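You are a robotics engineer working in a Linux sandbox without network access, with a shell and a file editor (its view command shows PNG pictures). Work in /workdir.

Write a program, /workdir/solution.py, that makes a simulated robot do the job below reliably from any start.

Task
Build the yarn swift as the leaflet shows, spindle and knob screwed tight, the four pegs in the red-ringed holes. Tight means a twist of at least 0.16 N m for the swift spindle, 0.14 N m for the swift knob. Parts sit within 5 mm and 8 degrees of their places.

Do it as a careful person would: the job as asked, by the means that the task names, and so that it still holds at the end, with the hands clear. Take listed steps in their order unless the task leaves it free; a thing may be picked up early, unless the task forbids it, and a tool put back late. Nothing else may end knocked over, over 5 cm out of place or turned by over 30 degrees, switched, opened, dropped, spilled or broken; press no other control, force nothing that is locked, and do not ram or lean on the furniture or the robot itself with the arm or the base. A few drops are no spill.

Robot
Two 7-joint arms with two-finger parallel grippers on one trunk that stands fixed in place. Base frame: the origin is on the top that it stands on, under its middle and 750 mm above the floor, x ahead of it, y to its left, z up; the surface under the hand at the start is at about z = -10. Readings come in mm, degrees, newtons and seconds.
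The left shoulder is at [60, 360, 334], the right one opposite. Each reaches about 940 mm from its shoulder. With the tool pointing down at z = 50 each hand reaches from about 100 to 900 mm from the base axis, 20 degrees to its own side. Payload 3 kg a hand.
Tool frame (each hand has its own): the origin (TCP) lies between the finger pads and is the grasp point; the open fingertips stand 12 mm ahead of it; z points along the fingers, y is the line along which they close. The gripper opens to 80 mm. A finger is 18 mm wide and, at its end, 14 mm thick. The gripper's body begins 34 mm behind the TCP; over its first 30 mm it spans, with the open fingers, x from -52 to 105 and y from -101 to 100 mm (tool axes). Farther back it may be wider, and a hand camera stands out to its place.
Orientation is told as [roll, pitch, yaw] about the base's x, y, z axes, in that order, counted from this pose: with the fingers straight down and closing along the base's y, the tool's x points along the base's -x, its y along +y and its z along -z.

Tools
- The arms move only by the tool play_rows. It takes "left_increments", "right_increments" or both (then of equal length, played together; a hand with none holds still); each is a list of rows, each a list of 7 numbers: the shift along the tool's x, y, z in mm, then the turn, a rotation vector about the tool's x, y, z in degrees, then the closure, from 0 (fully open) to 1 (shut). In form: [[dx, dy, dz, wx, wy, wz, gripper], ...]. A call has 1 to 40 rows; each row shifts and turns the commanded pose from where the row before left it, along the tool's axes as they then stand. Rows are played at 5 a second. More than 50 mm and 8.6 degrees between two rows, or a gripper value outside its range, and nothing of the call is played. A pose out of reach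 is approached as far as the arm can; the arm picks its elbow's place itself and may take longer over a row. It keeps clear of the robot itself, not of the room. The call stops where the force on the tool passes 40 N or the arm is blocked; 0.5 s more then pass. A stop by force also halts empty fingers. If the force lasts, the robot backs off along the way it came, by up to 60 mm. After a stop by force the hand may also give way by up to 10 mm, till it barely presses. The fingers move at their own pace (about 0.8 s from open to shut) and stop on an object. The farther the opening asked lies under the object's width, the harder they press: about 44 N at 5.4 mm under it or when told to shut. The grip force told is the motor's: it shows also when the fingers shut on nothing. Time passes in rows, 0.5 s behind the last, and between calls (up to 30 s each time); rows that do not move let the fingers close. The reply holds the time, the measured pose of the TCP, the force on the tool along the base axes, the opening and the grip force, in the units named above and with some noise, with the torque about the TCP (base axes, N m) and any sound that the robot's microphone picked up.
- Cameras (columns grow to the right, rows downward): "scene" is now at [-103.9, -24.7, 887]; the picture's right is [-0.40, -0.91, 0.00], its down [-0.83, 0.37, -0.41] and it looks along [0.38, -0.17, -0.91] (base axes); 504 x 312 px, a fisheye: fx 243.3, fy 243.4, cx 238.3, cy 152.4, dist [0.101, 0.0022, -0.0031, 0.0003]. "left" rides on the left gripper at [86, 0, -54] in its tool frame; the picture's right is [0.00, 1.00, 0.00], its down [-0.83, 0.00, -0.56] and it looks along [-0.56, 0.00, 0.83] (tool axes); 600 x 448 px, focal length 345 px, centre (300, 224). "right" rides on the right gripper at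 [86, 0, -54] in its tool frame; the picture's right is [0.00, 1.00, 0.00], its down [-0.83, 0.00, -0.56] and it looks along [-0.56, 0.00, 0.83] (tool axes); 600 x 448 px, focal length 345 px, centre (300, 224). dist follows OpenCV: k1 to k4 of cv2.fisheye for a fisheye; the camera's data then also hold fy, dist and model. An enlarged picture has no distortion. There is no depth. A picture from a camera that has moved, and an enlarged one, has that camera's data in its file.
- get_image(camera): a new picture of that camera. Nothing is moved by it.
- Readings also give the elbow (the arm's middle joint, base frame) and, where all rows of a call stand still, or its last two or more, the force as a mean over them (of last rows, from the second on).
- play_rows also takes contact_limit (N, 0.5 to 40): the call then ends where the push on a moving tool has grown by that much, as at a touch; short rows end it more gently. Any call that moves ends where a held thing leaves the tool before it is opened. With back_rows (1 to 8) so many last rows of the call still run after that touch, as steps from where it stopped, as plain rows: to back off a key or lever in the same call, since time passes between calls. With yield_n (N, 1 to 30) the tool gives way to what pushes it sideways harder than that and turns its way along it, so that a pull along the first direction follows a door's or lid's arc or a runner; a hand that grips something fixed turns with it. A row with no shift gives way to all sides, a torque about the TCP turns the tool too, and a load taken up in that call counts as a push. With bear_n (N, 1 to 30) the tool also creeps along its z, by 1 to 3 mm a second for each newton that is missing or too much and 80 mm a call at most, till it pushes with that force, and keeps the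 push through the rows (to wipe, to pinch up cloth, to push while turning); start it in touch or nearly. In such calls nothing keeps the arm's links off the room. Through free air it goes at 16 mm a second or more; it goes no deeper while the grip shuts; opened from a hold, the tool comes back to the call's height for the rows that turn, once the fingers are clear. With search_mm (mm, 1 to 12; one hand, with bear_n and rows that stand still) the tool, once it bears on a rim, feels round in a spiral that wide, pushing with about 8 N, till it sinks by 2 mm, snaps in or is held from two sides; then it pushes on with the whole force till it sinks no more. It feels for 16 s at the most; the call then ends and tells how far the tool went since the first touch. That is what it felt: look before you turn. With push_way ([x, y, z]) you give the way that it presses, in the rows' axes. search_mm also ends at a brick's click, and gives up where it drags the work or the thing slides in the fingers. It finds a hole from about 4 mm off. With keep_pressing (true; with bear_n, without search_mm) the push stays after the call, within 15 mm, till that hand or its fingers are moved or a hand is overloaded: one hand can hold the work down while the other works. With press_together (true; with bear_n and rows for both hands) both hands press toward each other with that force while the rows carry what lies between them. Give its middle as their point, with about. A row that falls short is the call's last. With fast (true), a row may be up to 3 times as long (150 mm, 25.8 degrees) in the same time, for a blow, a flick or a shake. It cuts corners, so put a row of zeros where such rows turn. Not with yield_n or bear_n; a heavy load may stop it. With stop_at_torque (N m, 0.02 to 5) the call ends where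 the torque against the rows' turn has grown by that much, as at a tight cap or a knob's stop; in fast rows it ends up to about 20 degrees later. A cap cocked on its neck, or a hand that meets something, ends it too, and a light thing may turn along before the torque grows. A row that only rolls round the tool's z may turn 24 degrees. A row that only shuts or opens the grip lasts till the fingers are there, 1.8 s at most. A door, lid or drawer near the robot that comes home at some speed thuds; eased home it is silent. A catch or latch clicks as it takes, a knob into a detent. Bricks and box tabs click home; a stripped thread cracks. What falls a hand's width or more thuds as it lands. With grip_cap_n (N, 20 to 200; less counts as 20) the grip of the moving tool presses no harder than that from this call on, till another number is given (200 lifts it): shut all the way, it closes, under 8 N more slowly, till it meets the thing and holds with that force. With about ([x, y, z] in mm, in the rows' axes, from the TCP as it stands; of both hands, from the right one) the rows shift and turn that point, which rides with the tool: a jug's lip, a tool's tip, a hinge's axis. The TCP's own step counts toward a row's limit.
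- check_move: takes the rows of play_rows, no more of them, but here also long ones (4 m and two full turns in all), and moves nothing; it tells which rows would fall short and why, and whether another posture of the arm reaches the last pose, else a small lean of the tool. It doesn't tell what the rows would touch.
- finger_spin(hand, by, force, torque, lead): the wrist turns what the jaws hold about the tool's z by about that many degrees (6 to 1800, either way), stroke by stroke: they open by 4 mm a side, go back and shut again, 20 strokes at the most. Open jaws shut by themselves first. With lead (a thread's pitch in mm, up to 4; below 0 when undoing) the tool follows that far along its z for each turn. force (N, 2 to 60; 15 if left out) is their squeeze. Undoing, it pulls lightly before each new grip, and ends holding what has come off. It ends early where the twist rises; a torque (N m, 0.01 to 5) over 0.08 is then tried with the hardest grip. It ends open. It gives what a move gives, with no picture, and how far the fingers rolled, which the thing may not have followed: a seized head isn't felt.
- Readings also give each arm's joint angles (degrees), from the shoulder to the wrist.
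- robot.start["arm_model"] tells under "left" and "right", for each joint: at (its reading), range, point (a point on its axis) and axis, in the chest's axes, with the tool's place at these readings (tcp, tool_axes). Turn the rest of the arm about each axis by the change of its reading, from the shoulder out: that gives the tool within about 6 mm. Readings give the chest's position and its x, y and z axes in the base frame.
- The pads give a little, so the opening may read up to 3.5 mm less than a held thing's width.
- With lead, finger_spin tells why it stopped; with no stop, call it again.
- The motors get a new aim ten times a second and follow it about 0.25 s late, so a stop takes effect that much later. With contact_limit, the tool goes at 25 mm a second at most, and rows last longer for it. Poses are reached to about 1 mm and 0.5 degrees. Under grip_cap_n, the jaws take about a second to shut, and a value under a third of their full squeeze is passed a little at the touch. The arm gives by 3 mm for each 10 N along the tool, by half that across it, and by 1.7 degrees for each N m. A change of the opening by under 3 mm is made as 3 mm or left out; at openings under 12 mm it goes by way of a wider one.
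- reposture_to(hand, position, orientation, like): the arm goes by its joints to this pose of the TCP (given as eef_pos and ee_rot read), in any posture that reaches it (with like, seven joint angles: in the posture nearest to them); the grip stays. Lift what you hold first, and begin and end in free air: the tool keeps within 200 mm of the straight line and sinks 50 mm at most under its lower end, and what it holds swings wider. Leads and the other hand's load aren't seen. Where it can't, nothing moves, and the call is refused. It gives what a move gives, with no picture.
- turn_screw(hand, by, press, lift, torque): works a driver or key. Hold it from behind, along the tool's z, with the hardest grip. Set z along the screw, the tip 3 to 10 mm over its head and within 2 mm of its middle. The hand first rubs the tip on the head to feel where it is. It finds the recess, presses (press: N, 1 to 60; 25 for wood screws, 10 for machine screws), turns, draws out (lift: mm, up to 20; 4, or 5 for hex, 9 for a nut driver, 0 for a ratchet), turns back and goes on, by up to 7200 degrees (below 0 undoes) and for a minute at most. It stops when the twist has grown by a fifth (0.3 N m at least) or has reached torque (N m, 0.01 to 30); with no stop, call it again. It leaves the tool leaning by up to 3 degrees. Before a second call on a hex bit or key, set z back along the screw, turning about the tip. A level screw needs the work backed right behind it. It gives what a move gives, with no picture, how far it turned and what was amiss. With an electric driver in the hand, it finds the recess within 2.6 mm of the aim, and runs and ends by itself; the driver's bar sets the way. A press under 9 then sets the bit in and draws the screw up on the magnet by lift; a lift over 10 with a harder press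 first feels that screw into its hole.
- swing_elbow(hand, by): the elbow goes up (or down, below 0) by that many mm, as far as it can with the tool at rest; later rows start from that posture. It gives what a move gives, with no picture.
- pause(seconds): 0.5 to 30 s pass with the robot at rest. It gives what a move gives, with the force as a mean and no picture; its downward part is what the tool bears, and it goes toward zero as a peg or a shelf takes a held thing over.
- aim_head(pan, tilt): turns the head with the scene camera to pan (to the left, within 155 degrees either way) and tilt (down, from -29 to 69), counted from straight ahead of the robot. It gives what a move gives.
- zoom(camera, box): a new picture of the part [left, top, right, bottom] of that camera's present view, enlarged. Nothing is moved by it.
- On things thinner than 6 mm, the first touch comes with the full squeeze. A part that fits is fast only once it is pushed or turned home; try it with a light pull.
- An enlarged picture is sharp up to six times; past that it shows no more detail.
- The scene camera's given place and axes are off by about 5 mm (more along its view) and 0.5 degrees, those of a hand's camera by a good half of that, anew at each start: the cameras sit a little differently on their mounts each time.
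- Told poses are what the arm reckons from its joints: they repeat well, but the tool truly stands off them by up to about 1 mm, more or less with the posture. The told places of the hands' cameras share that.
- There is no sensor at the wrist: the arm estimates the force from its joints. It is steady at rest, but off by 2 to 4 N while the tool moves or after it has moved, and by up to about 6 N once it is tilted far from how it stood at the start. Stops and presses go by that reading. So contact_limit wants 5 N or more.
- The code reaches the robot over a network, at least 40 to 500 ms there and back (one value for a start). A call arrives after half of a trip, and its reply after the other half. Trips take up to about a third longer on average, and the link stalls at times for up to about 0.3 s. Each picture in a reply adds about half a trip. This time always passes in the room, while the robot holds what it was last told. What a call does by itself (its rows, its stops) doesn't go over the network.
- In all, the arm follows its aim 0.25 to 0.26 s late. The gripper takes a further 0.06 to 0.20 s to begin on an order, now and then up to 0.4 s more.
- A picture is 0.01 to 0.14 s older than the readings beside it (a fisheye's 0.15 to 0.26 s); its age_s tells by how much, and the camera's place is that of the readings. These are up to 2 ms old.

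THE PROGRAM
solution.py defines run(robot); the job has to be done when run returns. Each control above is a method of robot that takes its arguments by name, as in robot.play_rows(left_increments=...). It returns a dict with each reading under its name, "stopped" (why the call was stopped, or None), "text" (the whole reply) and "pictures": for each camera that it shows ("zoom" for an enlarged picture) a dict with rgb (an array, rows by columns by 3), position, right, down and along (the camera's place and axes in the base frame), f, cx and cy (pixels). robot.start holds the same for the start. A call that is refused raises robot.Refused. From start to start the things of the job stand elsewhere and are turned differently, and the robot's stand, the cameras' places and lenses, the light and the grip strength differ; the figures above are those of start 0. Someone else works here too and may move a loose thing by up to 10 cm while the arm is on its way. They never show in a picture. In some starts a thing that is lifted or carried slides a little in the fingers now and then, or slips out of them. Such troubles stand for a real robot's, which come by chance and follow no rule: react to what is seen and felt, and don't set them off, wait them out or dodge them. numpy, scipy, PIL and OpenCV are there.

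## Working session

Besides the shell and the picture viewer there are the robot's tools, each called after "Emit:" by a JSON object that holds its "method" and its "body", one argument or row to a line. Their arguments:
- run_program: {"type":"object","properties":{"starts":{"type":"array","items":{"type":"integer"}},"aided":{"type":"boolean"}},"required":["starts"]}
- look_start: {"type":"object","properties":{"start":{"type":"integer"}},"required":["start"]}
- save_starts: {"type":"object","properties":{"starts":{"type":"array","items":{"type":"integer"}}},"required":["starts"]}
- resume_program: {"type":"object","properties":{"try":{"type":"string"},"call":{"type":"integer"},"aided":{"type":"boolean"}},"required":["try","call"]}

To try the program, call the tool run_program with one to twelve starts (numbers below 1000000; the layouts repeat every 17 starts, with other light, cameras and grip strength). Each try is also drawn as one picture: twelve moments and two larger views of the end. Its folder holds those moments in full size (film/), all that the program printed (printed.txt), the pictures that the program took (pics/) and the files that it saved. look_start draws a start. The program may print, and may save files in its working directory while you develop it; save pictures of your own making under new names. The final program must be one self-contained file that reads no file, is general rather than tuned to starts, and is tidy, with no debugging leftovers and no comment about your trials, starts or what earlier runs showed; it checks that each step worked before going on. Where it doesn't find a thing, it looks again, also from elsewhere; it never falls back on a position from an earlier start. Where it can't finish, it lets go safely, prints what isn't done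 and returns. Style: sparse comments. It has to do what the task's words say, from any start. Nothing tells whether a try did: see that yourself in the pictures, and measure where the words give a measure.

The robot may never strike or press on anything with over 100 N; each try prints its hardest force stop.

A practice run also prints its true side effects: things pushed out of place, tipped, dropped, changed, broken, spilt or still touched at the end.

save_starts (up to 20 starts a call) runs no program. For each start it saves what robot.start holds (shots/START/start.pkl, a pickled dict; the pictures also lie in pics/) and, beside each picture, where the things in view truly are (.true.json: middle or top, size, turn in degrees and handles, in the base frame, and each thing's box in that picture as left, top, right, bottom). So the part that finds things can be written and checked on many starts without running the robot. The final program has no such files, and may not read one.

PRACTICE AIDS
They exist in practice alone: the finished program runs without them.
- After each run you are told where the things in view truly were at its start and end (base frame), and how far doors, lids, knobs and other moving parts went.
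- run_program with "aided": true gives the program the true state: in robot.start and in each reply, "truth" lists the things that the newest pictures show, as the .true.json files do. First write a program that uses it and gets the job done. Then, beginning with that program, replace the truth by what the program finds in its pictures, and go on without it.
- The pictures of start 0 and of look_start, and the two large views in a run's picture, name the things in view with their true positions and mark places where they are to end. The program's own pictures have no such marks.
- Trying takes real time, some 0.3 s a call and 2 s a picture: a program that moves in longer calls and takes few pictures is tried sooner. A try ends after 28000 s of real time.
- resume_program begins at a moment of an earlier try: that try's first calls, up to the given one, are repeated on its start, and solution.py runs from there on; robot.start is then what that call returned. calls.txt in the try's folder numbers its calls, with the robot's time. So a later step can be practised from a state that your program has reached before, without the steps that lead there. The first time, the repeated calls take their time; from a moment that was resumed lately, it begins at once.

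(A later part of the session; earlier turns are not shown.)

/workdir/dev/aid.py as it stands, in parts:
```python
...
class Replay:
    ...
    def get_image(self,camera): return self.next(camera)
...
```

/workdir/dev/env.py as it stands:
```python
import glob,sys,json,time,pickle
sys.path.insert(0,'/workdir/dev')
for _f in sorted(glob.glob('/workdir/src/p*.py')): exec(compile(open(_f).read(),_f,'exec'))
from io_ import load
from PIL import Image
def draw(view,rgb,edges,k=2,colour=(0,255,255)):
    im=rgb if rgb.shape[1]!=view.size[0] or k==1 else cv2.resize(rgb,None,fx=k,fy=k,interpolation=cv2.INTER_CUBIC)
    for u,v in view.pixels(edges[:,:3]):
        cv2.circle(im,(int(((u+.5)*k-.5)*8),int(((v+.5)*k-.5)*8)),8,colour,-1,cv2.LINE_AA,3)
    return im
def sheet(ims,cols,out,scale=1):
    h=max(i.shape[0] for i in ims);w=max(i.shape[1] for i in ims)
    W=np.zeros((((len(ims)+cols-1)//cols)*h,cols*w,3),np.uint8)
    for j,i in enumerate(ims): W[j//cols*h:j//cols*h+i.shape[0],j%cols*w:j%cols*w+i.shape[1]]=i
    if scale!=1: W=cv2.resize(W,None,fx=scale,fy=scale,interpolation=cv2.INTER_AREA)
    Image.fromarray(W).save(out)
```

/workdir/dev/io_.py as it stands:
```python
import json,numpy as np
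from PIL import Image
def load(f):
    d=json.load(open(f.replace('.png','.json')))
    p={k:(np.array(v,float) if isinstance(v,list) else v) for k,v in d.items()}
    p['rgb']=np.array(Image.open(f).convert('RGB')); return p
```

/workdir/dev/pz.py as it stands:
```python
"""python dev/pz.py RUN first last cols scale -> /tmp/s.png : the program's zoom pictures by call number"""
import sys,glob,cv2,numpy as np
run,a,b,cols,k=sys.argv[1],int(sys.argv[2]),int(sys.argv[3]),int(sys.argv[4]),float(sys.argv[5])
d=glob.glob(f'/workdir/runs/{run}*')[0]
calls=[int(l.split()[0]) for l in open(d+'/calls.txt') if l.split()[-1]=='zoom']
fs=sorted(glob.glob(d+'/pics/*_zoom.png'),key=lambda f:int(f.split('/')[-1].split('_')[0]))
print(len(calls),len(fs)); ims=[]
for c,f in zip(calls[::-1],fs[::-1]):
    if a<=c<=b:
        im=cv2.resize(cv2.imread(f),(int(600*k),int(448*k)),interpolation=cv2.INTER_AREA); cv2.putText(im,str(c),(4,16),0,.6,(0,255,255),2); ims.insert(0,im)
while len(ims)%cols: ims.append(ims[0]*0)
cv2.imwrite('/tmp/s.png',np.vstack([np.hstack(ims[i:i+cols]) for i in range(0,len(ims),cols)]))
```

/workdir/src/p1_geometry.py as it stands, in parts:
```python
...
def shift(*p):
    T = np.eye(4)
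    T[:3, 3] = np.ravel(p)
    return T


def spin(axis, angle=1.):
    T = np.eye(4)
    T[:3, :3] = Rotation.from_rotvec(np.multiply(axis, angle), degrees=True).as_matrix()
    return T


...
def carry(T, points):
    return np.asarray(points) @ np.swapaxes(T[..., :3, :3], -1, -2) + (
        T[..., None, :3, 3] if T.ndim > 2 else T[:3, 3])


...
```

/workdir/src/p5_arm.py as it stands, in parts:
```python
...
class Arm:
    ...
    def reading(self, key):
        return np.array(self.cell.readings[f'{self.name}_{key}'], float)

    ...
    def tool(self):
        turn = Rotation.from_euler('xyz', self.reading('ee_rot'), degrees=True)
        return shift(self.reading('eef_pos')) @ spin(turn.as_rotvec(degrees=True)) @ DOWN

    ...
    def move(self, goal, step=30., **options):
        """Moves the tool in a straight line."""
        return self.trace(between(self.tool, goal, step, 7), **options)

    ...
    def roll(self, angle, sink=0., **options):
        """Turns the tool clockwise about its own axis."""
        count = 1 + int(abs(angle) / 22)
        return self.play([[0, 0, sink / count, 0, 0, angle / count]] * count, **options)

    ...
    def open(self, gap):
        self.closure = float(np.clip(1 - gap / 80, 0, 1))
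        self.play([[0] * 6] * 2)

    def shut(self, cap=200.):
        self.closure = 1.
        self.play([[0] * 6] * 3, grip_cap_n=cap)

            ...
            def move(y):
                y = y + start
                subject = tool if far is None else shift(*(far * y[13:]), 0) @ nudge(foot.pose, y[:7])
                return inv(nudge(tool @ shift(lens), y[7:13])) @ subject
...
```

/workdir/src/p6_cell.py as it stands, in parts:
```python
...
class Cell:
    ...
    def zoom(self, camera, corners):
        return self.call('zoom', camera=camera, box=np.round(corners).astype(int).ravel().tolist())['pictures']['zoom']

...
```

Emit:
{"method": "resume_program", "body": {
  "try": "052_start228",
  "call": 507,
  "aided": true
}}

```text
start 228: the program ran to its end; ended at 886 s after 15 calls; force stops 0; side effects: swift peg0 is still touched; picture: runs/057_start228/film.png
truly, at the start (base frame, mm): limestone swift foot middle [171.0, 53.0, 30.0], turned 6.0 degrees; brass washer middle [440.0, 65.0, 21.0], turned -124.0 degrees; dark swift arm middle [420.0, 254.0, 5.0], turned -4.0 degrees; pale swift arm middle [405.0, 406.0, 5.0], turned 22.0 degrees; skein peg middle [214.0, -151.0, 60.0], turned -96.0 degrees; skein peg middle [208.0, -204.0, 60.0], turned -96.0 degrees; skein peg middle [202.0, -256.0, 60.0], turned -96.0 degrees; skein peg middle [196.0, -308.0, 60.0], turned -96.0 degrees; swift spindle middle [440.0, -122.0, 12.0], turned -88.0 degrees; swift knob middle [442.0, -262.0, 12.0], turned -101.0 degrees; leaflet middle [626.0, -53.0, 120.0], turned -81.0 degrees; washer block middle [440.0, 65.0, 10.0], turned -124.0 degrees; peg block middle [205.0, -230.0, 4.0], turned -96.0 degrees
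truly, at the end (base frame, mm): limestone swift foot middle [171.0, 53.0, 30.0], turned 6.0 degrees; dark swift arm middle [171.0, 53.0, 158.0], turned 163.0 degrees; pale swift arm middle [171.0, 53.0, 158.0], turned -106.0 degrees; skein peg middle [29.0, 98.0, 211.0], turned -22.0 degrees; skein peg middle [208.0, -204.0, 60.0], turned -96.0 degrees; skein peg middle [202.0, -256.0, 60.0], turned -96.0 degrees; skein peg middle [196.0, -308.0, 60.0], turned -96.0 degrees; swift spindle middle [171.0, 53.0, 118.0], turned 135.0 degrees; swift knob middle [171.0, 53.0, 190.0], turned 160.0 degrees; peg block middle [205.0, -230.0, 4.0], turned -96.0 degrees
877.9 [32.1, 89.5, 249.6] [1.9, 0.8, 1.1] 35.2 ([171.0, 53.0, 30.0], 6.0, 0)
879.8 [32.1, 89.5, 249.6] [1.8, 0.9, 1.2] 35.2 ([171.0, 53.0, 30.0], 6.0, 0)
881.7 [32.1, 89.5, 249.6] [1.8, 0.9, 1.2] 35.2 ([171.0, 53.0, 30.0], 6.0, 0)
883.6 [32.1, 89.5, 249.6] [1.8, 0.9, 1.3] 35.2 ([171.0, 53.0, 30.0], 6.0, 0)
885.7 [32.1, 89.5, 249.6] [1.8, 1.0, 1.2] 35.2 ([171.0, 53.0, 30.0], 6.0, 0)
```

```bash
cd /workdir && cat > solution.py <<'E'
open('/workdir/dev/env.py').close()
from PIL import Image
def run(robot):
    c=1-35.2/80
    for i in range(12):
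        r=robot.play_rows(left_increments=[[0,0,-4*(i>0),0,0,0,c],[0]*6+[c]])
        p=robot.get_image(camera='left')
        Image.fromarray(p['pictures']['left']['rgb']).save('lift%02d.png'%i)
        T=p.get('truth',[])+robot.get_image(camera='scene').get('truth',[])
        f={t['name']:(t['name'][-4:],t['centre'],t['yaw'],t['tilt']) for t in T if 'foot' in t['name'] or 'dark' in t['name'] or 'skein' in t['name'] and t['centre'][2]>150}
        print(r['left_eef_pos'],r['left_wrist_force'],r['left_torque'],r['left_finger_gap'],*sorted(f.values()))
E
```

```text
(no output)
```

Emit:
{"method": "resume_program", "body": {
  "try": "052_start228",
  "call": 507,
  "aided": true
}}

```text
start 228: the program ran to its end; ended at 900 s after 36 calls; force stops 0; side effects: swift peg0 is still touched; picture: runs/058_start228/film.png
truly, at the start (base frame, mm): limestone swift foot middle [171.0, 53.0, 30.0], turned 6.0 degrees; brass washer middle [440.0, 65.0, 21.0], turned -124.0 degrees; dark swift arm middle [420.0, 254.0, 5.0], turned -4.0 degrees; pale swift arm middle [405.0, 406.0, 5.0], turned 22.0 degrees; skein peg middle [214.0, -151.0, 60.0], turned -96.0 degrees; skein peg middle [208.0, -204.0, 60.0], turned -96.0 degrees; skein peg middle [202.0, -256.0, 60.0], turned -96.0 degrees; skein peg middle [196.0, -308.0, 60.0], turned -96.0 degrees; swift spindle middle [440.0, -122.0, 12.0], turned -88.0 degrees; swift knob middle [442.0, -262.0, 12.0], turned -101.0 degrees; leaflet middle [626.0, -53.0, 120.0], turned -81.0 degrees; washer block middle [440.0, 65.0, 10.0], turned -124.0 degrees; peg block middle [205.0, -230.0, 4.0], turned -96.0 degrees
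truly, at the end (base frame, mm): limestone swift foot middle [167.0, 55.0, 30.0], turned 5.0 degrees; dark swift arm middle [167.0, 55.0, 158.0], turned 162.0 degrees; pale swift arm middle [167.0, 56.0, 158.0], turned -108.0 degrees; skein peg middle [29.0, 99.0, 254.0], turned -22.0 degrees; skein peg middle [208.0, -204.0, 60.0], turned -96.0 degrees; skein peg middle [202.0, -256.0, 60.0], turned -96.0 degrees; skein peg middle [196.0, -308.0, 60.0], turned -96.0 degrees; swift spindle middle [167.0, 55.0, 118.0], turned 134.0 degrees; swift knob middle [167.0, 55.0, 190.0], turned 159.0 degrees
[32.2, 89.4, 249.6] [1.9, 0.8, 1.1] [-0.08, 0.28, -0.02] 35.2 (' arm', [171.0, 53.0, 158.0], 164.0, 1) (' peg', [29.0, 97.0, 211.0], -22.0, 3) ('foot', [171.0, 53.0, 30.0], 6.0, 0)
[31.3, 89.3, 253.1] [2.5, 1.9, -0.3] [-0.31, 0.12, -0.01] 35.0 (' arm', [171.0, 53.0, 158.0], 164.0, 0) (' peg', [29.0, 97.0, 215.0], -22.0, 4) ('foot', [171.0, 53.0, 30.0], 6.0, 0)
[31.6, 89.4, 256.9] [1.4, 0.4, -1.6] [-0.05, 0.0, -0.09] 35.0 (' arm', [171.0, 53.0, 158.0], 164.0, 1) (' peg', [29.0, 98.0, 218.0], -22.0, 3) ('foot', [171.0, 53.0, 30.0], 6.0, 0)
[32.2, 89.4, 260.0] [3.4, 0.7, -1.7] [-0.32, 0.13, 0.0] 35.0 (' arm', [171.0, 53.0, 159.0], 164.0, 2) (' peg', [29.0, 97.0, 222.0], -22.0, 3) ('foot', [171.0, 53.0, 30.0], 6.0, 0)
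[33.3, 89.0, 263.2] [8.6, -0.9, -6.8] [-0.35, 0.25, -0.1] 34.5 (' arm', [171.0, 53.0, 159.0], 163.0, 3) (' peg', [30.0, 98.0, 225.0], -22.0, 3) ('foot', [171.0, 53.0, 30.0], 6.0, 0)
[34.1, 89.7, 265.6] [10.5, -3.8, -12.5] [-0.27, 0.25, -0.1] 34.5 (' arm', [171.0, 53.0, 159.0], 163.0, 4) (' peg', [31.0, 98.0, 227.0], -22.0, 2) ('foot', [171.0, 53.0, 30.0], 6.0, 0)
[34.1, 89.8, 268.4] [8.2, -2.5, -12.9] [-0.38, 0.05, -0.06] 34.5 (' arm', [170.0, 53.0, 159.0], 162.0, 5) (' peg', [31.0, 99.0, 230.0], -22.0, 1) ('foot', [170.0, 53.0, 30.0], 5.0, 0)
[33.8, 89.7, 270.5] [6.0, 0.1, -17.6] [-0.5, 0.08, -0.02] 34.8 (' arm', [169.0, 54.0, 159.0], 162.0, 5) (' peg', [30.0, 100.0, 232.0], -22.0, 1) ('foot', [169.0, 54.0, 30.0], 5.0, 0)
[33.2, 90.8, 273.1] [4.6, -0.5, -20.6] [-0.39, -0.04, 0.05] 34.8 (' arm', [169.0, 55.0, 159.0], 162.0, 6) (' peg', [30.0, 101.0, 235.0], -22.0, 1) ('foot', [168.0, 55.0, 30.0], 5.0, 0)
[34.1, 90.5, 277.6] [6.1, -1.8, -19.6] [-0.22, -0.07, -0.08] 34.8 (' arm', [170.0, 54.0, 161.0], 162.0, 6) (' peg', [31.0, 100.0, 239.0], -22.0, 1) ('foot', [167.0, 55.0, 32.0], 5.0, 1)
[32.1, 89.0, 289.1] [0.0, 0.6, -0.8] [-0.11, 0.07, -0.11] 35.2 (' arm', [167.0, 55.0, 158.0], 162.0, 0) (' peg', [29.0, 99.0, 250.0], -22.0, 2) ('foot', [167.0, 55.0, 30.0], 5.0, 0)
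[32.1, 89.5, 293.5] [0.1, 0.9, -0.9] [-0.06, 0.15, -0.03] 35.2 (' arm', [167.0, 55.0, 158.0], 162.0, 0) (' peg', [29.0, 99.0, 254.0], -22.0, 2) ('foot', [167.0, 55.0, 30.0], 5.0, 0)
```

```bash
cd /workdir/runs/058_start228 && python - <<'E'
import cv2,numpy as np
ims=[cv2.imread('lift%02d.png'%i)[100:448,120:480] for i in (0,3,8,11)]
cv2.imwrite('/tmp/s.png',np.hstack(ims))
E
```

```text
(no output)
```

View /tmp/s.png

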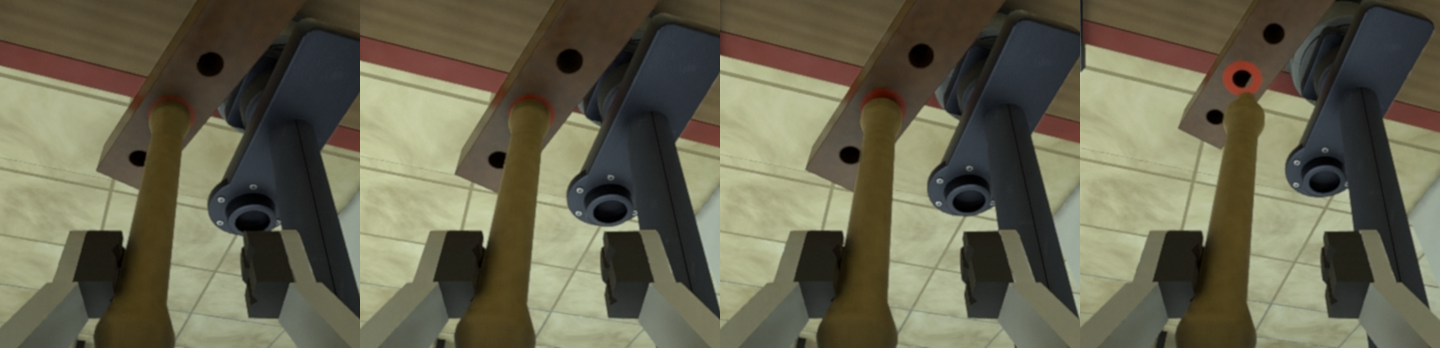

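```bash
cd /workdir && cat > dev/cling.py <<'E'
exec(open('/workdir/dev/env.py').read())
np.set_printoptions(precision=1,suppress=True,linewidth=200)
def setup(robot,side='left'):
    pics={n:robot.get_image(camera=n)['pictures'][n] for n in SIDES}
    robot.start=dict(robot.pause(seconds=.5),pictures=pics)
    job=Job(robot); arm=job.arms[side=='right']
    def tell(tag,pic=False):
        p=robot.get_image(camera=side); T=p['truth']
        pegs=[t for t in T if 'skein' in t['name'] and t['centre'][2]>150]; foot=[t['centre'] for t in T if 'foot' in t['name'] or 'dark' in t['name']]
        t=min(pegs,key=lambda t:norm(t['centre']-arm.tool[:3,3]))
        print(tag,'gap',arm.gap,'peg in tool',carry(inv(arm.tool),t['centre']),'z',t['centre'][2],'tilt',t['tilt'],'yaw',t['yaw'],foot[:1],arm.reading('wrist_force'))
        if pic: Image.fromarray(robot.zoom(camera=side,box=[200,310,384,448])['pictures']['zoom']['rgb']).save(tag+'.png')
        return np.array(t['centre'])
    return job,arm,tell
E
cat > solution.py <<'E'
exec(open('/workdir/dev/cling.py').read())
def run(robot):
    job,arm,tell=setup(robot)
    tell('a',True)
    arm.open(60); tell('open60',True)
    arm.open(35); tell('open35')
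    arm.shut(20); tell('shut20',True)
    arm.open(35); tell('reopen',True)
    arm.shut(38); tell('shut38')
    arm.open(35); tell('reopen')
E
head -20 dev/env.py
```

```text
import glob,sys,json,time,pickle
sys.path.insert(0,'/workdir/dev')
for _f in sorted(glob.glob('/workdir/src/p*.py')): exec(compile(open(_f).read(),_f,'exec'))
from io_ import load
from PIL import Image
def draw(view,rgb,edges,k=2,colour=(0,255,255)):
    im=rgb if rgb.shape[1]!=view.size[0] or k==1 else cv2.resize(rgb,None,fx=k,fy=k,interpolation=cv2.INTER_CUBIC)
    for u,v in view.pixels(edges[:,:3]):
        cv2.circle(im,(int(((u+.5)*k-.5)*8),int(((v+.5)*k-.5)*8)),8,colour,-1,cv2.LINE_AA,3)
    return im
def sheet(ims,cols,out,scale=1):
    h=max(i.shape[0] for i in ims);w=max(i.shape[1] for i in ims)
    W=np.zeros((((len(ims)+cols-1)//cols)*h,cols*w,3),np.uint8)
    for j,i in enumerate(ims): W[j//cols*h:j//cols*h+i.shape[0],j%cols*w:j%cols*w+i.shape[1]]=i
    if scale!=1: W=cv2.resize(W,None,fx=scale,fy=scale,interpolation=cv2.INTER_AREA)
    Image.fromarray(W).save(out)
```

Emit:
{"method": "resume_program", "body": {
  "try": "052_start228",
  "call": 507,
  "aided": true
}}

```text
start 228: the program ran to its end; ended at 894 s after 20 calls; force stops 0; side effects: swift peg0 is still touched; picture: runs/059_start228/film.png
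truly, at the start (base frame, mm): limestone swift foot middle [171.0, 53.0, 30.0], turned 6.0 degrees; brass washer middle [440.0, 65.0, 21.0], turned -124.0 degrees; dark swift arm middle [420.0, 254.0, 5.0], turned -4.0 degrees; pale swift arm middle [405.0, 406.0, 5.0], turned 22.0 degrees; skein peg middle [214.0, -151.0, 60.0], turned -96.0 degrees; skein peg middle [208.0, -204.0, 60.0], turned -96.0 degrees; skein peg middle [202.0, -256.0, 60.0], turned -96.0 degrees; skein peg middle [196.0, -308.0, 60.0], turned -96.0 degrees; swift spindle middle [440.0, -122.0, 12.0], turned -88.0 degrees; swift knob middle [442.0, -262.0, 12.0], turned -101.0 degrees; leaflet middle [626.0, -53.0, 120.0], turned -81.0 degrees; washer block middle [440.0, 65.0, 10.0], turned -124.0 degrees; peg block middle [205.0, -230.0, 4.0], turned -96.0 degrees
truly, at the end (base frame, mm): limestone swift foot middle [171.0, 53.0, 30.0], turned 6.0 degrees; dark swift arm middle [171.0, 52.0, 158.0], turned 164.0 degrees; pale swift arm middle [171.0, 53.0, 158.0], turned -106.0 degrees; skein peg middle [29.0, 97.0, 211.0], turned -22.0 degrees; skein peg middle [208.0, -204.0, 60.0], turned -96.0 degrees; skein peg middle [202.0, -256.0, 60.0], turned -96.0 degrees; skein peg middle [196.0, -308.0, 60.0], turned -96.0 degrees; swift spindle middle [171.0, 53.0, 118.0], turned 135.0 degrees; swift knob middle [171.0, 53.0, 190.0], turned 160.0 degrees; peg block middle [205.0, -230.0, 4.0], turned -96.0 degrees
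a gap 35.2 peg in tool [-0.9 -8.  38.6] z 211.0 tilt 3 yaw -22.0 [[171.0, 53.0, 30.0]] [1.9 0.9 1.2]
open60 gap 60.0 peg in tool [ -0.8 -15.4  37.5] z 212.0 tilt 10 yaw -21.0 [[171.0, 53.0, 30.0]] [ 3.5 -0.7 -1.3]
open35 gap 35.0 peg in tool [-0.3 -9.2 38.6] z 211.0 tilt 3 yaw -22.0 [[171.0, 53.0, 30.0]] [0.6 0.2 0.7]
shut20 gap 13.2 peg in tool [-0.6  0.5 38.9] z 211.0 tilt 1 yaw -22.0 [[171.0, 53.0, 30.0]] [-1.8  1.9 -0.3]
reopen gap 35.2 peg in tool [-0.4 -7.8 38.9] z 211.0 tilt 4 yaw -22.0 [[171.0, 53.0, 30.0]] [0.7 0.5 0.4]
shut38 gap 13.2 peg in tool [-0.6  0.6 39.3] z 210.0 tilt 1 yaw -22.0 [[171.0, 53.0, 30.0]] [-1.6  0.7 -0.2]
reopen gap 35.2 peg in tool [-0.4 -7.8 38.3] z 211.0 tilt 4 yaw -22.0 [[171.0, 53.0, 30.0]] [-0.3  1.3 -0.5]
```

```bash
cd /workdir/runs/059_start228 && python - <<'E'
import cv2,numpy as np
ims=[cv2.imread(n+'.png') for n in ('a','open60','shut20')]
cv2.imwrite('/tmp/s.png',(255*(np.hstack(ims)/255)**.6).astype(np.uint8))
E
```

```text
(no output)
```

View /tmp/s.png

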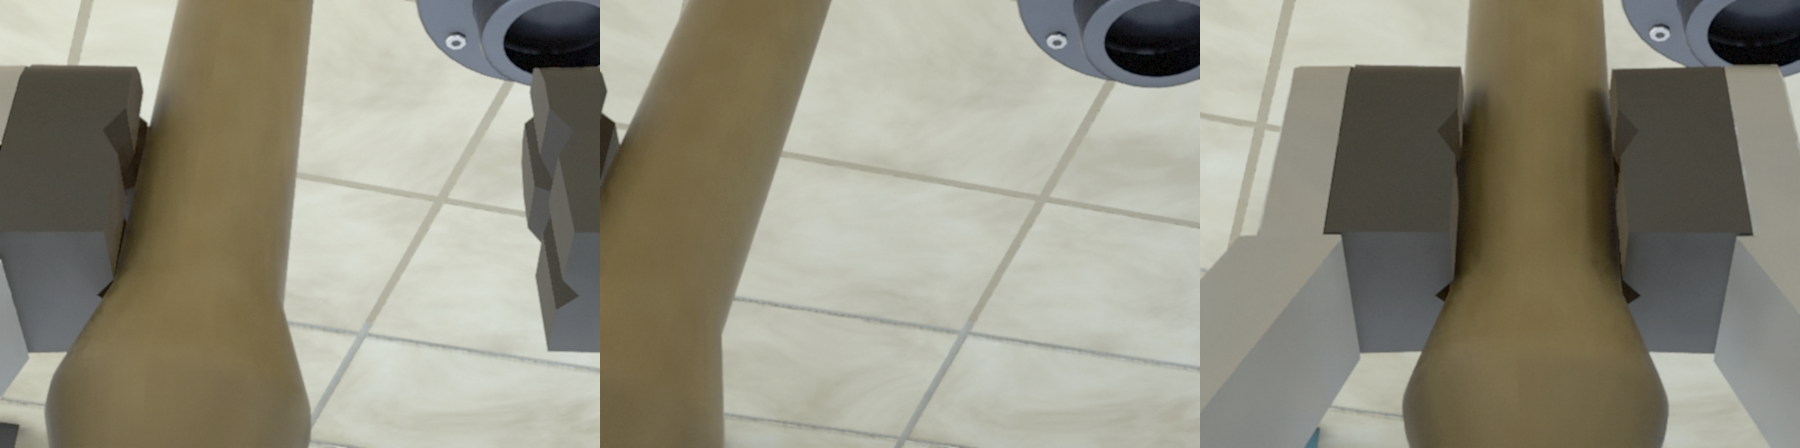

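```bash
cd /workdir && cat > solution.py <<'E'
exec(open('/workdir/dev/cling.py').read())
def run(robot):
    job,arm,tell=setup(robot)
    T=arm.tool
    arm.open(20); tell('open20')
    for a in (30,60,90):
        arm.roll(-30); tell('roll%d'%a)
    arm.open(35); tell('open35')
    arm.open(20)
    arm.roll(90); tell('back')
    arm.open(35); tell('open35')
    arm.open(20)
    for i in range(8):
        arm.move(shift(0,0,-3*i-3)@T,1.5); tell('down%d'%(3*i+3))
    arm.open(35); tell('open35')
    arm.move(T,3); tell('up')
E
```

```text
(no output)
```

Emit:
{"method": "resume_program", "body": {
  "try": "052_start228",
  "call": 507,
  "aided": true
}}

```text
start 228: the program ran to its end; ended at 916 s after 39 calls; force stops 3, the hardest at 42 N; side effects: swift peg0 is still touched; picture: runs/060_start228/film.png
truly, at the start (base frame, mm): limestone swift foot middle [171.0, 53.0, 30.0], turned 6.0 degrees; brass washer middle [440.0, 65.0, 21.0], turned -124.0 degrees; dark swift arm middle [420.0, 254.0, 5.0], turned -4.0 degrees; pale swift arm middle [405.0, 406.0, 5.0], turned 22.0 degrees; skein peg middle [214.0, -151.0, 60.0], turned -96.0 degrees; skein peg middle [208.0, -204.0, 60.0], turned -96.0 degrees; skein peg middle [202.0, -256.0, 60.0], turned -96.0 degrees; skein peg middle [196.0, -308.0, 60.0], turned -96.0 degrees; swift spindle middle [440.0, -122.0, 12.0], turned -88.0 degrees; swift knob middle [442.0, -262.0, 12.0], turned -101.0 degrees; leaflet middle [626.0, -53.0, 120.0], turned -81.0 degrees; washer block middle [440.0, 65.0, 10.0], turned -124.0 degrees; peg block middle [205.0, -230.0, 4.0], turned -96.0 degrees
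truly, at the end (base frame, mm): limestone swift foot middle [171.0, 53.0, 30.0], turned 6.0 degrees; dark swift arm middle [171.0, 52.0, 159.0], turned 164.0 degrees; pale swift arm middle [171.0, 52.0, 159.0], turned -105.0 degrees; skein peg middle [29.0, 97.0, 207.0], turned -23.0 degrees; skein peg middle [208.0, -204.0, 60.0], turned -96.0 degrees; skein peg middle [202.0, -256.0, 60.0], turned -96.0 degrees; skein peg middle [196.0, -308.0, 60.0], turned -96.0 degrees; swift spindle middle [171.0, 53.0, 118.0], turned 135.0 degrees; swift knob middle [171.0, 53.0, 190.0], turned 160.0 degrees; peg block middle [205.0, -230.0, 4.0], turned -96.0 degrees
open20 gap 20.2 peg in tool [-0.  -2.6 38.7] z 211.0 tilt 1 yaw -22.0 [[171.0, 53.0, 30.0]] [0.5 1.4 0.6]
roll30 gap 20.2 peg in tool [-0.2 -2.6 38.8] z 211.0 tilt 1 yaw 8.0 [[171.0, 53.0, 30.0]] [-0.8  2.   1. ]
roll60 gap 20.2 peg in tool [-0.8 -3.  38.8] z 211.0 tilt 1 yaw 38.0 [[171.0, 53.0, 30.0]] [1.6 2.3 0. ]
roll90 gap 20.2 peg in tool [-0.4 -3.1 39.2] z 210.0 tilt 0 yaw 68.0 [[171.0, 53.0, 30.0]] [ 0.3  1.9 -0.7]
open35 gap 35.2 peg in tool [-0.3 -7.3 38.4] z 211.0 tilt 4 yaw 68.0 [[171.0, 53.0, 30.0]] [ 1.3  1.7 -1.1]
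back gap 20.2 peg in tool [-0.3 -2.8 38.8] z 210.0 tilt 1 yaw -22.0 [[171.0, 53.0, 30.0]] [-0.5  0.1  1. ]
open35 gap 35.2 peg in tool [ 0.  -8.1 38.7] z 211.0 tilt 3 yaw -22.0 [[171.0, 53.0, 30.0]] [ 1.1 -0.6  0.5]
down3 gap 20.5 peg in tool [-0.8 -3.6 39.3] z 207.0 tilt 1 yaw -22.0 [[171.0, 53.0, 30.0]] [-1.9  0.5  0.4]
down6 gap 20.5 peg in tool [-0.1 -3.1 39.5] z 205.0 tilt 1 yaw -22.0 [[171.0, 53.0, 30.0]] [-7.3  3.   4.8]
down9 gap 21.0 peg in tool [-0.4 -3.7 39.2] z 204.0 tilt 1 yaw -22.0 [[171.0, 53.0, 30.0]] [-13.3   2.    8.5]
down12 gap 21.5 peg in tool [-1.1 -3.1 39. ] z 203.0 tilt 2 yaw -22.0 [[171.0, 53.0, 30.0]] [-17.5   5.6  20.4]
down15 gap 20.5 peg in tool [-0.6 -2.2 38.5] z 204.0 tilt 2 yaw -23.0 [[171.0, 53.0, 30.0]] [-3.   1.1  3.8]
down18 gap 21.2 peg in tool [-1.4 -1.3 38.9] z 201.0 tilt 3 yaw -23.0 [[171.0, 53.0, 30.0]] [-15.2   5.1  28.3]
down21 gap 20.5 peg in tool [-0.9 -1.1 38.7] z 203.0 tilt 3 yaw -23.0 [[171.0, 53.0, 30.0]] [-1.6  1.5  7.3]
down24 gap 20.5 peg in tool [-0.7 -0.6 38.6] z 203.0 tilt 3 yaw -23.0 [[171.0, 53.0, 30.0]] [-1.4  0.   7.4]
open35 gap 35.2 peg in tool [-0.8 -6.1 37.7] z 205.0 tilt 7 yaw -23.0 [[171.0, 53.0, 30.0]] [0.4 1.2 0.2]
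up gap 35.2 peg in tool [-0.7 -7.2 38.5] z 207.0 tilt 4 yaw -23.0 [[171.0, 53.0, 30.0]] [-1.5  0.2 -0.5]
```

```bash
cd /workdir && cat > solution.py <<'E'
exec(open('/workdir/dev/cling.py').read())
def run(robot):
    job,arm,tell=setup(robot)
    T=arm.tool
    arm.open(24); tell('open24')
    for a in (8,16,24,0,-8,-16,0):
        arm.move(T@shift(0,0,-5)@spin(Y,a)@shift(0,0,5),contact_limit=15); tell('pitch%d'%a)
    arm.open(35); tell('open35')
    for a in (6,12,18,0,-6,-12,-18,0):
        arm.move(T@shift(0,0,-5)@spin(X,a)@shift(0,11,5),contact_limit=15); tell('peel%d'%a)
    arm.move(T,3); tell('home')
E
```

```text
(no output)
```

Emit:
{"method": "resume_program", "body": {
  "try": "052_start228",
  "call": 507,
  "aided": true
}}

```text
start 228: the program ran to its end; ended at 910 s after 39 calls; force stops 0; side effects: none; picture: runs/061_start228/film.png
truly, at the start (base frame, mm): limestone swift foot middle [171.0, 53.0, 30.0], turned 6.0 degrees; brass washer middle [440.0, 65.0, 21.0], turned -124.0 degrees; dark swift arm middle [420.0, 254.0, 5.0], turned -4.0 degrees; pale swift arm middle [405.0, 406.0, 5.0], turned 22.0 degrees; skein peg middle [214.0, -151.0, 60.0], turned -96.0 degrees; skein peg middle [208.0, -204.0, 60.0], turned -96.0 degrees; skein peg middle [202.0, -256.0, 60.0], turned -96.0 degrees; skein peg middle [196.0, -308.0, 60.0], turned -96.0 degrees; swift spindle middle [440.0, -122.0, 12.0], turned -88.0 degrees; swift knob middle [442.0, -262.0, 12.0], turned -101.0 degrees; leaflet middle [626.0, -53.0, 120.0], turned -81.0 degrees; washer block middle [440.0, 65.0, 10.0], turned -124.0 degrees; peg block middle [205.0, -230.0, 4.0], turned -96.0 degrees
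truly, at the end (base frame, mm): limestone swift foot middle [183.0, 52.0, 30.0], turned 2.0 degrees; dark swift arm middle [183.0, 52.0, 158.0], turned 165.0 degrees; pale swift arm middle [183.0, 52.0, 158.0], turned -105.0 degrees; skein peg middle [40.0, 86.0, 215.0], turned -17.0 degrees; skein peg middle [208.0, -204.0, 60.0], turned -96.0 degrees; skein peg middle [202.0, -256.0, 60.0], turned -96.0 degrees; skein peg middle [196.0, -308.0, 60.0], turned -96.0 degrees; swift spindle middle [183.0, 52.0, 118.0], turned 132.0 degrees; swift knob middle [183.0, 52.0, 190.0], turned 157.0 degrees; peg block middle [205.0, -230.0, 4.0], turned -96.0 degrees
open24 gap 23.2 peg in tool [-0.7 -3.9 38.8] z 210.0 tilt 1 yaw -22.0 [[171.0, 53.0, 30.0]] [ 0.7  0.3 -1.1]
pitch8 gap 23.5 peg in tool [-0.7 -5.7 38.7] z 212.0 tilt 4 yaw -22.0 [[171.0, 53.0, 30.0]] [-3.7  1.  -1. ]
pitch16 gap 24.2 peg in tool [-3.  -7.5 39.6] z 210.0 tilt 10 yaw -22.0 [[180.0, 53.0, 30.0]] [-13.1   5.7  -1.4]
pitch24 gap 23.2 peg in tool [-16.4   0.7  33.2] z 214.0 tilt 4 yaw -16.0 [[183.0, 52.0, 30.0]] [-2.1 -0.6 -0.9]
pitch0 gap 23.2 peg in tool [ 5.   2.8 35. ] z 214.0 tilt 4 yaw -16.0 [[183.0, 52.0, 30.0]] [-0.4  2.4  0.2]
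pitch-8 gap 23.2 peg in tool [11.   2.7 34.3] z 214.0 tilt 4 yaw -16.0 [[183.0, 52.0, 30.0]] [0.7 1.3 0. ]
pitch-16 gap 23.2 peg in tool [16.3  3.  32.9] z 214.0 tilt 4 yaw -16.0 [[183.0, 52.0, 30.0]] [0.5 2.5 0.3]
pitch0 gap 23.2 peg in tool [ 5.3  3.  35.8] z 214.0 tilt 4 yaw -16.0 [[183.0, 52.0, 30.0]] [-0.2  0.3  0.8]
open35 gap 35.2 peg in tool [ 5.3  3.1 35.6] z 214.0 tilt 4 yaw -16.0 [[183.0, 52.0, 30.0]] [-1.   0.6  0.3]
peel6 gap 35.2 peg in tool [ 5.1 -3.5 34.6] z 214.0 tilt 4 yaw -16.0 [[183.0, 52.0, 30.0]] [0.  1.  0.6]
peel12 gap 35.2 peg in tool [ 5.1  0.8 34.3] z 214.0 tilt 4 yaw -16.0 [[183.0, 52.0, 30.0]] [-1.3  0.8  0.6]
peel18 gap 35.2 peg in tool [ 5.5  4.2 33.1] z 214.0 tilt 4 yaw -16.0 [[183.0, 52.0, 30.0]] [1.3 1.1 0.9]
peel0 gap 35.2 peg in tool [ 4.9 -8.  35.4] z 214.0 tilt 4 yaw -16.0 [[183.0, 52.0, 30.0]] [-0.5  0.3 -0.4]
peel-6 gap 35.2 peg in tool [  5.6 -12.   35.5] z 214.0 tilt 4 yaw -16.0 [[183.0, 52.0, 30.0]] [-0.2  1.1 -1.7]
peel-12 gap 35.2 peg in tool [  6.5 -15.7  34.4] z 215.0 tilt 3 yaw -17.0 [[183.0, 52.0, 30.0]] [ 0.4 -0.3 -0.2]
peel-18 gap 35.2 peg in tool [  7.  -17.1  34.8] z 215.0 tilt 3 yaw -17.0 [[183.0, 52.0, 30.0]] [-0.2  1.8 -1.4]
peel0 gap 35.2 peg in tool [ 7.5 -6.4 35.2] z 215.0 tilt 3 yaw -17.0 [[183.0, 52.0, 30.0]] [-0.4 -0.5  0.9]
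home gap 35.2 peg in tool [ 6.1  5.4 33.9] z 215.0 tilt 3 yaw -17.0 [[183.0, 52.0, 30.0]] [ 1.  -0.2  0.4]
```

```bash
cd /workdir && cat > solution.py <<'E'
exec(open('/workdir/dev/cling.py').read())
def run(robot):
    job,arm,tell=setup(robot)
    T=arm.tool
    for a in (0,5,10,15,20,25,30,0):
        arm.move(T@shift(0,-6,-5)@spin(X,-a)@shift(0,17,5),contact_limit=15); tell('peel%d'%-a)
    arm.move(T,3); tell('home')
    for a in (0,5,10,15,20,0):
        arm.move(T@shift(0,-6,-5)@spin(X,a)@shift(0,17,5),contact_limit=15); tell('peel%d'%a)
    arm.move(T,3); tell('home')
E
cat > dev/wide.py <<'E'
"""calls at which a full-frame hand picture was taken"""
import sys,glob,json
for run in sys.argv[1:]:
    d=glob.glob(f'/workdir/runs/{run}*')[0]
    calls=[int(l.split()[0]) for l in open(d+'/calls.txt') if l.split()[-1]=='zoom']
    fs=sorted(glob.glob(d+'/pics/*_zoom.json'),key=lambda f:int(f.split('/')[-1].split('_')[0]))
    print(run,[(c,round(json.load(open(f))['f'])) for c,f in zip(calls,fs) if json.load(open(f))['f']<480 and c>60])
E
python dev/wide.py 052_start229 052_start231 052_start232 052_start227; grep -B12 -A6 "not where" runs/048_start190/log.txt | cut -c1-150
```

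```text
052_start229 [(66, 198), (83, 455), (87, 402), (99, 345), (103, 345), (107, 345), (116, 388), (277, 457), (279, 345), (289, 345), (290, 345), (293, 345), (296, 345), (297, 345), (304, 421), (310, 455), (312, 345), (322, 345), (326, 345), (329, 345), (336, 358), (445, 455), (456, 398), (463, 345), (489, 455), (524, 452), (559, 392)]
052_start231 [(64, 198), (84, 371), (87, 374), (94, 345), (98, 345), (102, 345), (112, 387), (277, 345), (279, 345), (289, 345), (290, 345), (294, 345), (297, 345), (315, 455), (317, 345), (327, 345), (331, 345), (334, 345), (341, 352), (448, 453), (492, 356), (499, 388), (534, 451), (571, 454), (604, 455)]
052_start232 [(66, 198), (83, 345), (86, 407), (95, 345), (99, 345), (103, 345), (113, 424), (300, 455), (302, 345), (312, 345), (313, 345), (314, 345), (316, 345), (317, 345), (318, 345), (331, 453), (333, 345), (343, 345), (347, 345), (350, 345), (357, 431), (367, 345), (369, 345), (379, 345), (380, 345), (385, 345), (388, 345), (389, 345), (396, 375), (517, 451), (551, 387), (588, 458), (621, 457)]
052_start227 [(64, 198), (81, 413), (84, 397), (92, 345), (96, 345), (100, 345), (110, 391), (129, 434), (134, 384), (304, 458), (306, 345), (316, 345), (317, 345), (320, 345), (321, 345), (324, 345), (325, 345), (332, 432), (338, 436), (340, 345), (350, 345), (355, 345), (358, 345), (365, 362), (508, 455), (581, 424), (587, 345)]
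 483  measure knob 0.85 0.7 true ('1.2', 0)
 489   stopped play_rows row 13 (left): torque grew by amount
 493   stopped play_rows row 1 (left): torque grew by amount 
 503  twist 0.27 2
 503 ADDED knob t=852
 505 take peg left cost 21 tilt 15 grip 1 skew 0 [  0.   0. 170.] [ 82.  15.  -2. 109.  -2.  71. -10.]
 510  track l peg in block True 0.66>0.67 [ 167.6 -189.    61.7] [ 0.3 -0.1  0. ]
 512  track l peg in block True 0.67>0.74 [ 167.6 -189.1   61.9] [-0.1 -0.1  0.3]
 519  gap 12.2 of 12.1 33.8 [-2.   0.7  1.1]
 522  inspect peg 0.81 [ 0.7  0.2 -1.1 -0.1 -0.2 -0. ]
 522 insert peg left cost 11 [  0.   0. 100.] [ 48. -39.   0. 154.   1.  80.   3.]
 526  inspect peg 0.78 [ 0.1 -0.   0.5  0.2 -0.   0.1]
 529 SETBACK the swift is not where it was
 531  inspect peg 0.78 [ 0.  -0.  -0.   0.1 -0.2  0. ]
 531 insert peg left cost 14 [  0.   0. 100.] [ 46. -42.   0. 156.  -3.  81.  -9.]
 534  inspect peg 0.78 [ 0.3 -0.2 -0.1 -0.  -0.1 -0. ]
 535  watch peg 0.89 [0.1 0.2] -0.2 dz 0.4
 537  inspect peg 0.79 [-0.5  0.  -0.3 -0.   0.4 -0. ]
 538  watch peg 0.87 [0.2 0.1] 0.0 dz 0.4
```

Emit:
{"method": "resume_program", "body": {
  "try": "052_start228",
  "call": 507,
  "aided": true
}}

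```text
start 228: the program ran to its end; ended at 906 s after 35 calls; force stops 0; side effects: swift peg0 is still touched; picture: runs/062_start228/film.png
truly, at the start (base frame, mm): limestone swift foot middle [171.0, 53.0, 30.0], turned 6.0 degrees; brass washer middle [440.0, 65.0, 21.0], turned -124.0 degrees; dark swift arm middle [420.0, 254.0, 5.0], turned -4.0 degrees; pale swift arm middle [405.0, 406.0, 5.0], turned 22.0 degrees; skein peg middle [214.0, -151.0, 60.0], turned -96.0 degrees; skein peg middle [208.0, -204.0, 60.0], turned -96.0 degrees; skein peg middle [202.0, -256.0, 60.0], turned -96.0 degrees; skein peg middle [196.0, -308.0, 60.0], turned -96.0 degrees; swift spindle middle [440.0, -122.0, 12.0], turned -88.0 degrees; swift knob middle [442.0, -262.0, 12.0], turned -101.0 degrees; leaflet middle [626.0, -53.0, 120.0], turned -81.0 degrees; washer block middle [440.0, 65.0, 10.0], turned -124.0 degrees; peg block middle [205.0, -230.0, 4.0], turned -96.0 degrees
truly, at the end (base frame, mm): limestone swift foot middle [175.0, 50.0, 30.0], turned 8.0 degrees; dark swift arm middle [176.0, 49.0, 158.0], turned 170.0 degrees; pale swift arm middle [176.0, 49.0, 158.0], turned -99.0 degrees; skein peg middle [30.0, 77.0, 214.0], turned -24.0 degrees; skein peg middle [208.0, -204.0, 60.0], turned -96.0 degrees; skein peg middle [202.0, -256.0, 60.0], turned -96.0 degrees; skein peg middle [196.0, -308.0, 60.0], turned -96.0 degrees; swift spindle middle [175.0, 50.0, 118.0], turned 137.0 degrees; swift knob middle [175.0, 50.0, 190.0], turned 162.0 degrees; peg block middle [205.0, -230.0, 4.0], turned -96.0 degrees
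peel0 gap 35.5 peg in tool [ -0.3 -11.3  39.5] z 210.0 tilt 1 yaw -22.0 [[171.0, 53.0, 30.0]] [-1.5  2.4 -0.1]
peel-5 gap 35.8 peg in tool [ -0.9 -12.3  39. ] z 212.0 tilt 3 yaw -22.0 [[171.0, 53.0, 30.0]] [-9.3  3.8  0.6]
peel-10 gap 36.0 peg in tool [ -1.6 -13.3  39.3] z 212.0 tilt 7 yaw -22.0 [[172.0, 52.0, 30.0]] [-11.9   3.6   1. ]
peel-15 gap 36.0 peg in tool [ -1.5 -14.5  38.9] z 213.0 tilt 10 yaw -22.0 [[175.0, 50.0, 30.0]] [-15.3   3.3   3. ]
peel-20 gap 36.0 peg in tool [ -2.  -14.6  38.9] z 213.0 tilt 10 yaw -22.0 [[175.0, 50.0, 30.0]] [-15.7   4.3   2.9]
peel-25 gap 35.8 peg in tool [ -2.9 -14.4  39. ] z 213.0 tilt 10 yaw -22.0 [[175.0, 50.0, 30.0]] [-11.1   3.    2.9]
peel-30 gap 35.2 peg in tool [ -9.8 -12.   38. ] z 214.0 tilt 2 yaw -22.0 [[175.0, 50.0, 30.0]] [ 1.   2.1 -0.9]
peel0 gap 35.2 peg in tool [-6.9  3.1 35.2] z 214.0 tilt 2 yaw -22.0 [[175.0, 50.0, 30.0]] [-0.3  0.3 -0.3]
home gap 35.2 peg in tool [-5.2 11.4 36.3] z 214.0 tilt 2 yaw -23.0 [[175.0, 50.0, 30.0]] [-0.8  0.4 -0.1]
peel0 gap 35.2 peg in tool [-5.5  0.6 34.5] z 214.0 tilt 2 yaw -23.0 [[175.0, 50.0, 30.0]] [0.9 0.9 0.5]
peel5 gap 35.2 peg in tool [-5.2  3.7 34.7] z 214.0 tilt 2 yaw -23.0 [[175.0, 50.0, 30.0]] [-0.2  1.4  0.1]
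peel10 gap 35.2 peg in tool [-5.3  7.8 31.7] z 214.0 tilt 2 yaw -23.0 [[175.0, 50.0, 30.0]] [-0.5  1.   1.1]
peel15 gap 35.2 peg in tool [-5.7 10.6 29.9] z 214.0 tilt 2 yaw -23.0 [[175.0, 50.0, 30.0]] [-0.4  1.1  0.6]
peel20 gap 35.2 peg in tool [-5.2 13.2 26.7] z 214.0 tilt 2 yaw -23.0 [[175.0, 50.0, 30.0]] [-1.   1.2 -0.1]
peel0 gap 35.2 peg in tool [-4.7  0.2 35.3] z 214.0 tilt 2 yaw -23.0 [[175.0, 50.0, 30.0]] [0.4 0.4 0.2]
home gap 35.2 peg in tool [-5.2 12.  36.4] z 214.0 tilt 2 yaw -24.0 [[175.0, 50.0, 30.0]] [ 1.5 -0.5 -2.1]
```

```bash
cd /workdir && python dev/pz.py 052_start229 455 472 8 .33 && cp /tmp/s.png /tmp/a.png && python dev/pz.py 052_start231 445 505 8 .33 && cp /tmp/s.png /tmp/b.png && python dev/pz.py 052_start232 365 396 8 .33 && python - <<'E'
import cv2,numpy as np
cv2.imwrite('/tmp/s.png',np.vstack([cv2.imread('/tmp/%s.png'%n) for n in 'abs']))
E
```

```text
130 130
136 136
139 139
```

View /tmp/s.png

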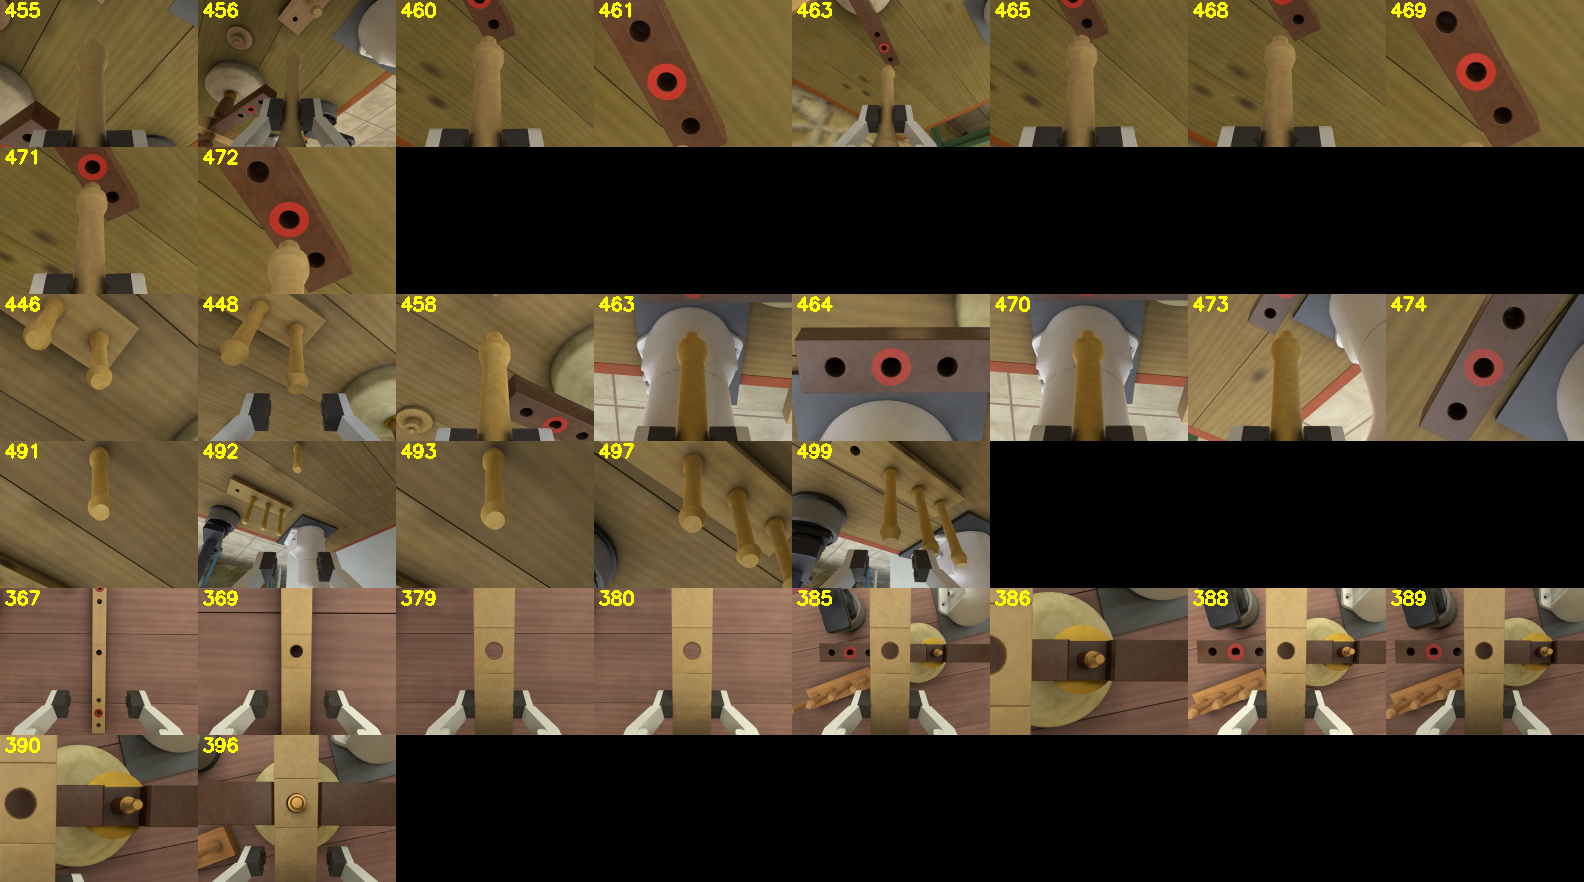

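```bash
cd /workdir && python dev/pz.py 052_start232 298 358 5 .52; awk '{printf "%s:%s:%s ",$1,int($2),substr($4,1,1)} NR%30==0{print ""}' runs/052_start231/calls.txt | sed -n '16,17p'; cat runs/052_start232/pics/$(ls runs/052_start232/pics | grep zoom.json | sed -n 70p)
```

```text
139 139
451:776:p 452:779:p 453:780:p 454:781:p 455:783:p 456:784:p 457:787:p 458:787:z 459:790:r 460:792:r 461:794:r 462:795:p 463:795:z 464:796:z 465:798:p 466:799:p 467:800:p 468:802:p 469:803:p 470:803:z 471:806:r 472:807:p 473:808:z 474:808:z 475:811:p 476:812:p 477:813:p 478:814:p 479:816:p 480:839:r 
481:841:r 482:842:p 483:848:p 484:855:p 485:856:p 486:858:p 487:860:p 488:870:p 489:874:r 490:875:p 491:876:z 492:876:z 493:880:z 494:890:p 495:891:r 496:892:p 497:892:z 498:898:p 499:899:z 500:900:p 501:901:p 502:902:p 503:905:p 504:906:p 505:908:p 506:909:p 507:911:p 508:914:p 509:914:z 510:916:r 
{"position": [386.4, 345.6, 237.0], "right": [-0.0024, -1.0, 0.0013], "down": [-0.8274, 0.0027, 0.5615], "along": [-0.5615, 0.0003, -0.8274], "f": 344.6, "cx": 300.0, "cy": 224.0, "age_s": 0.037}
```

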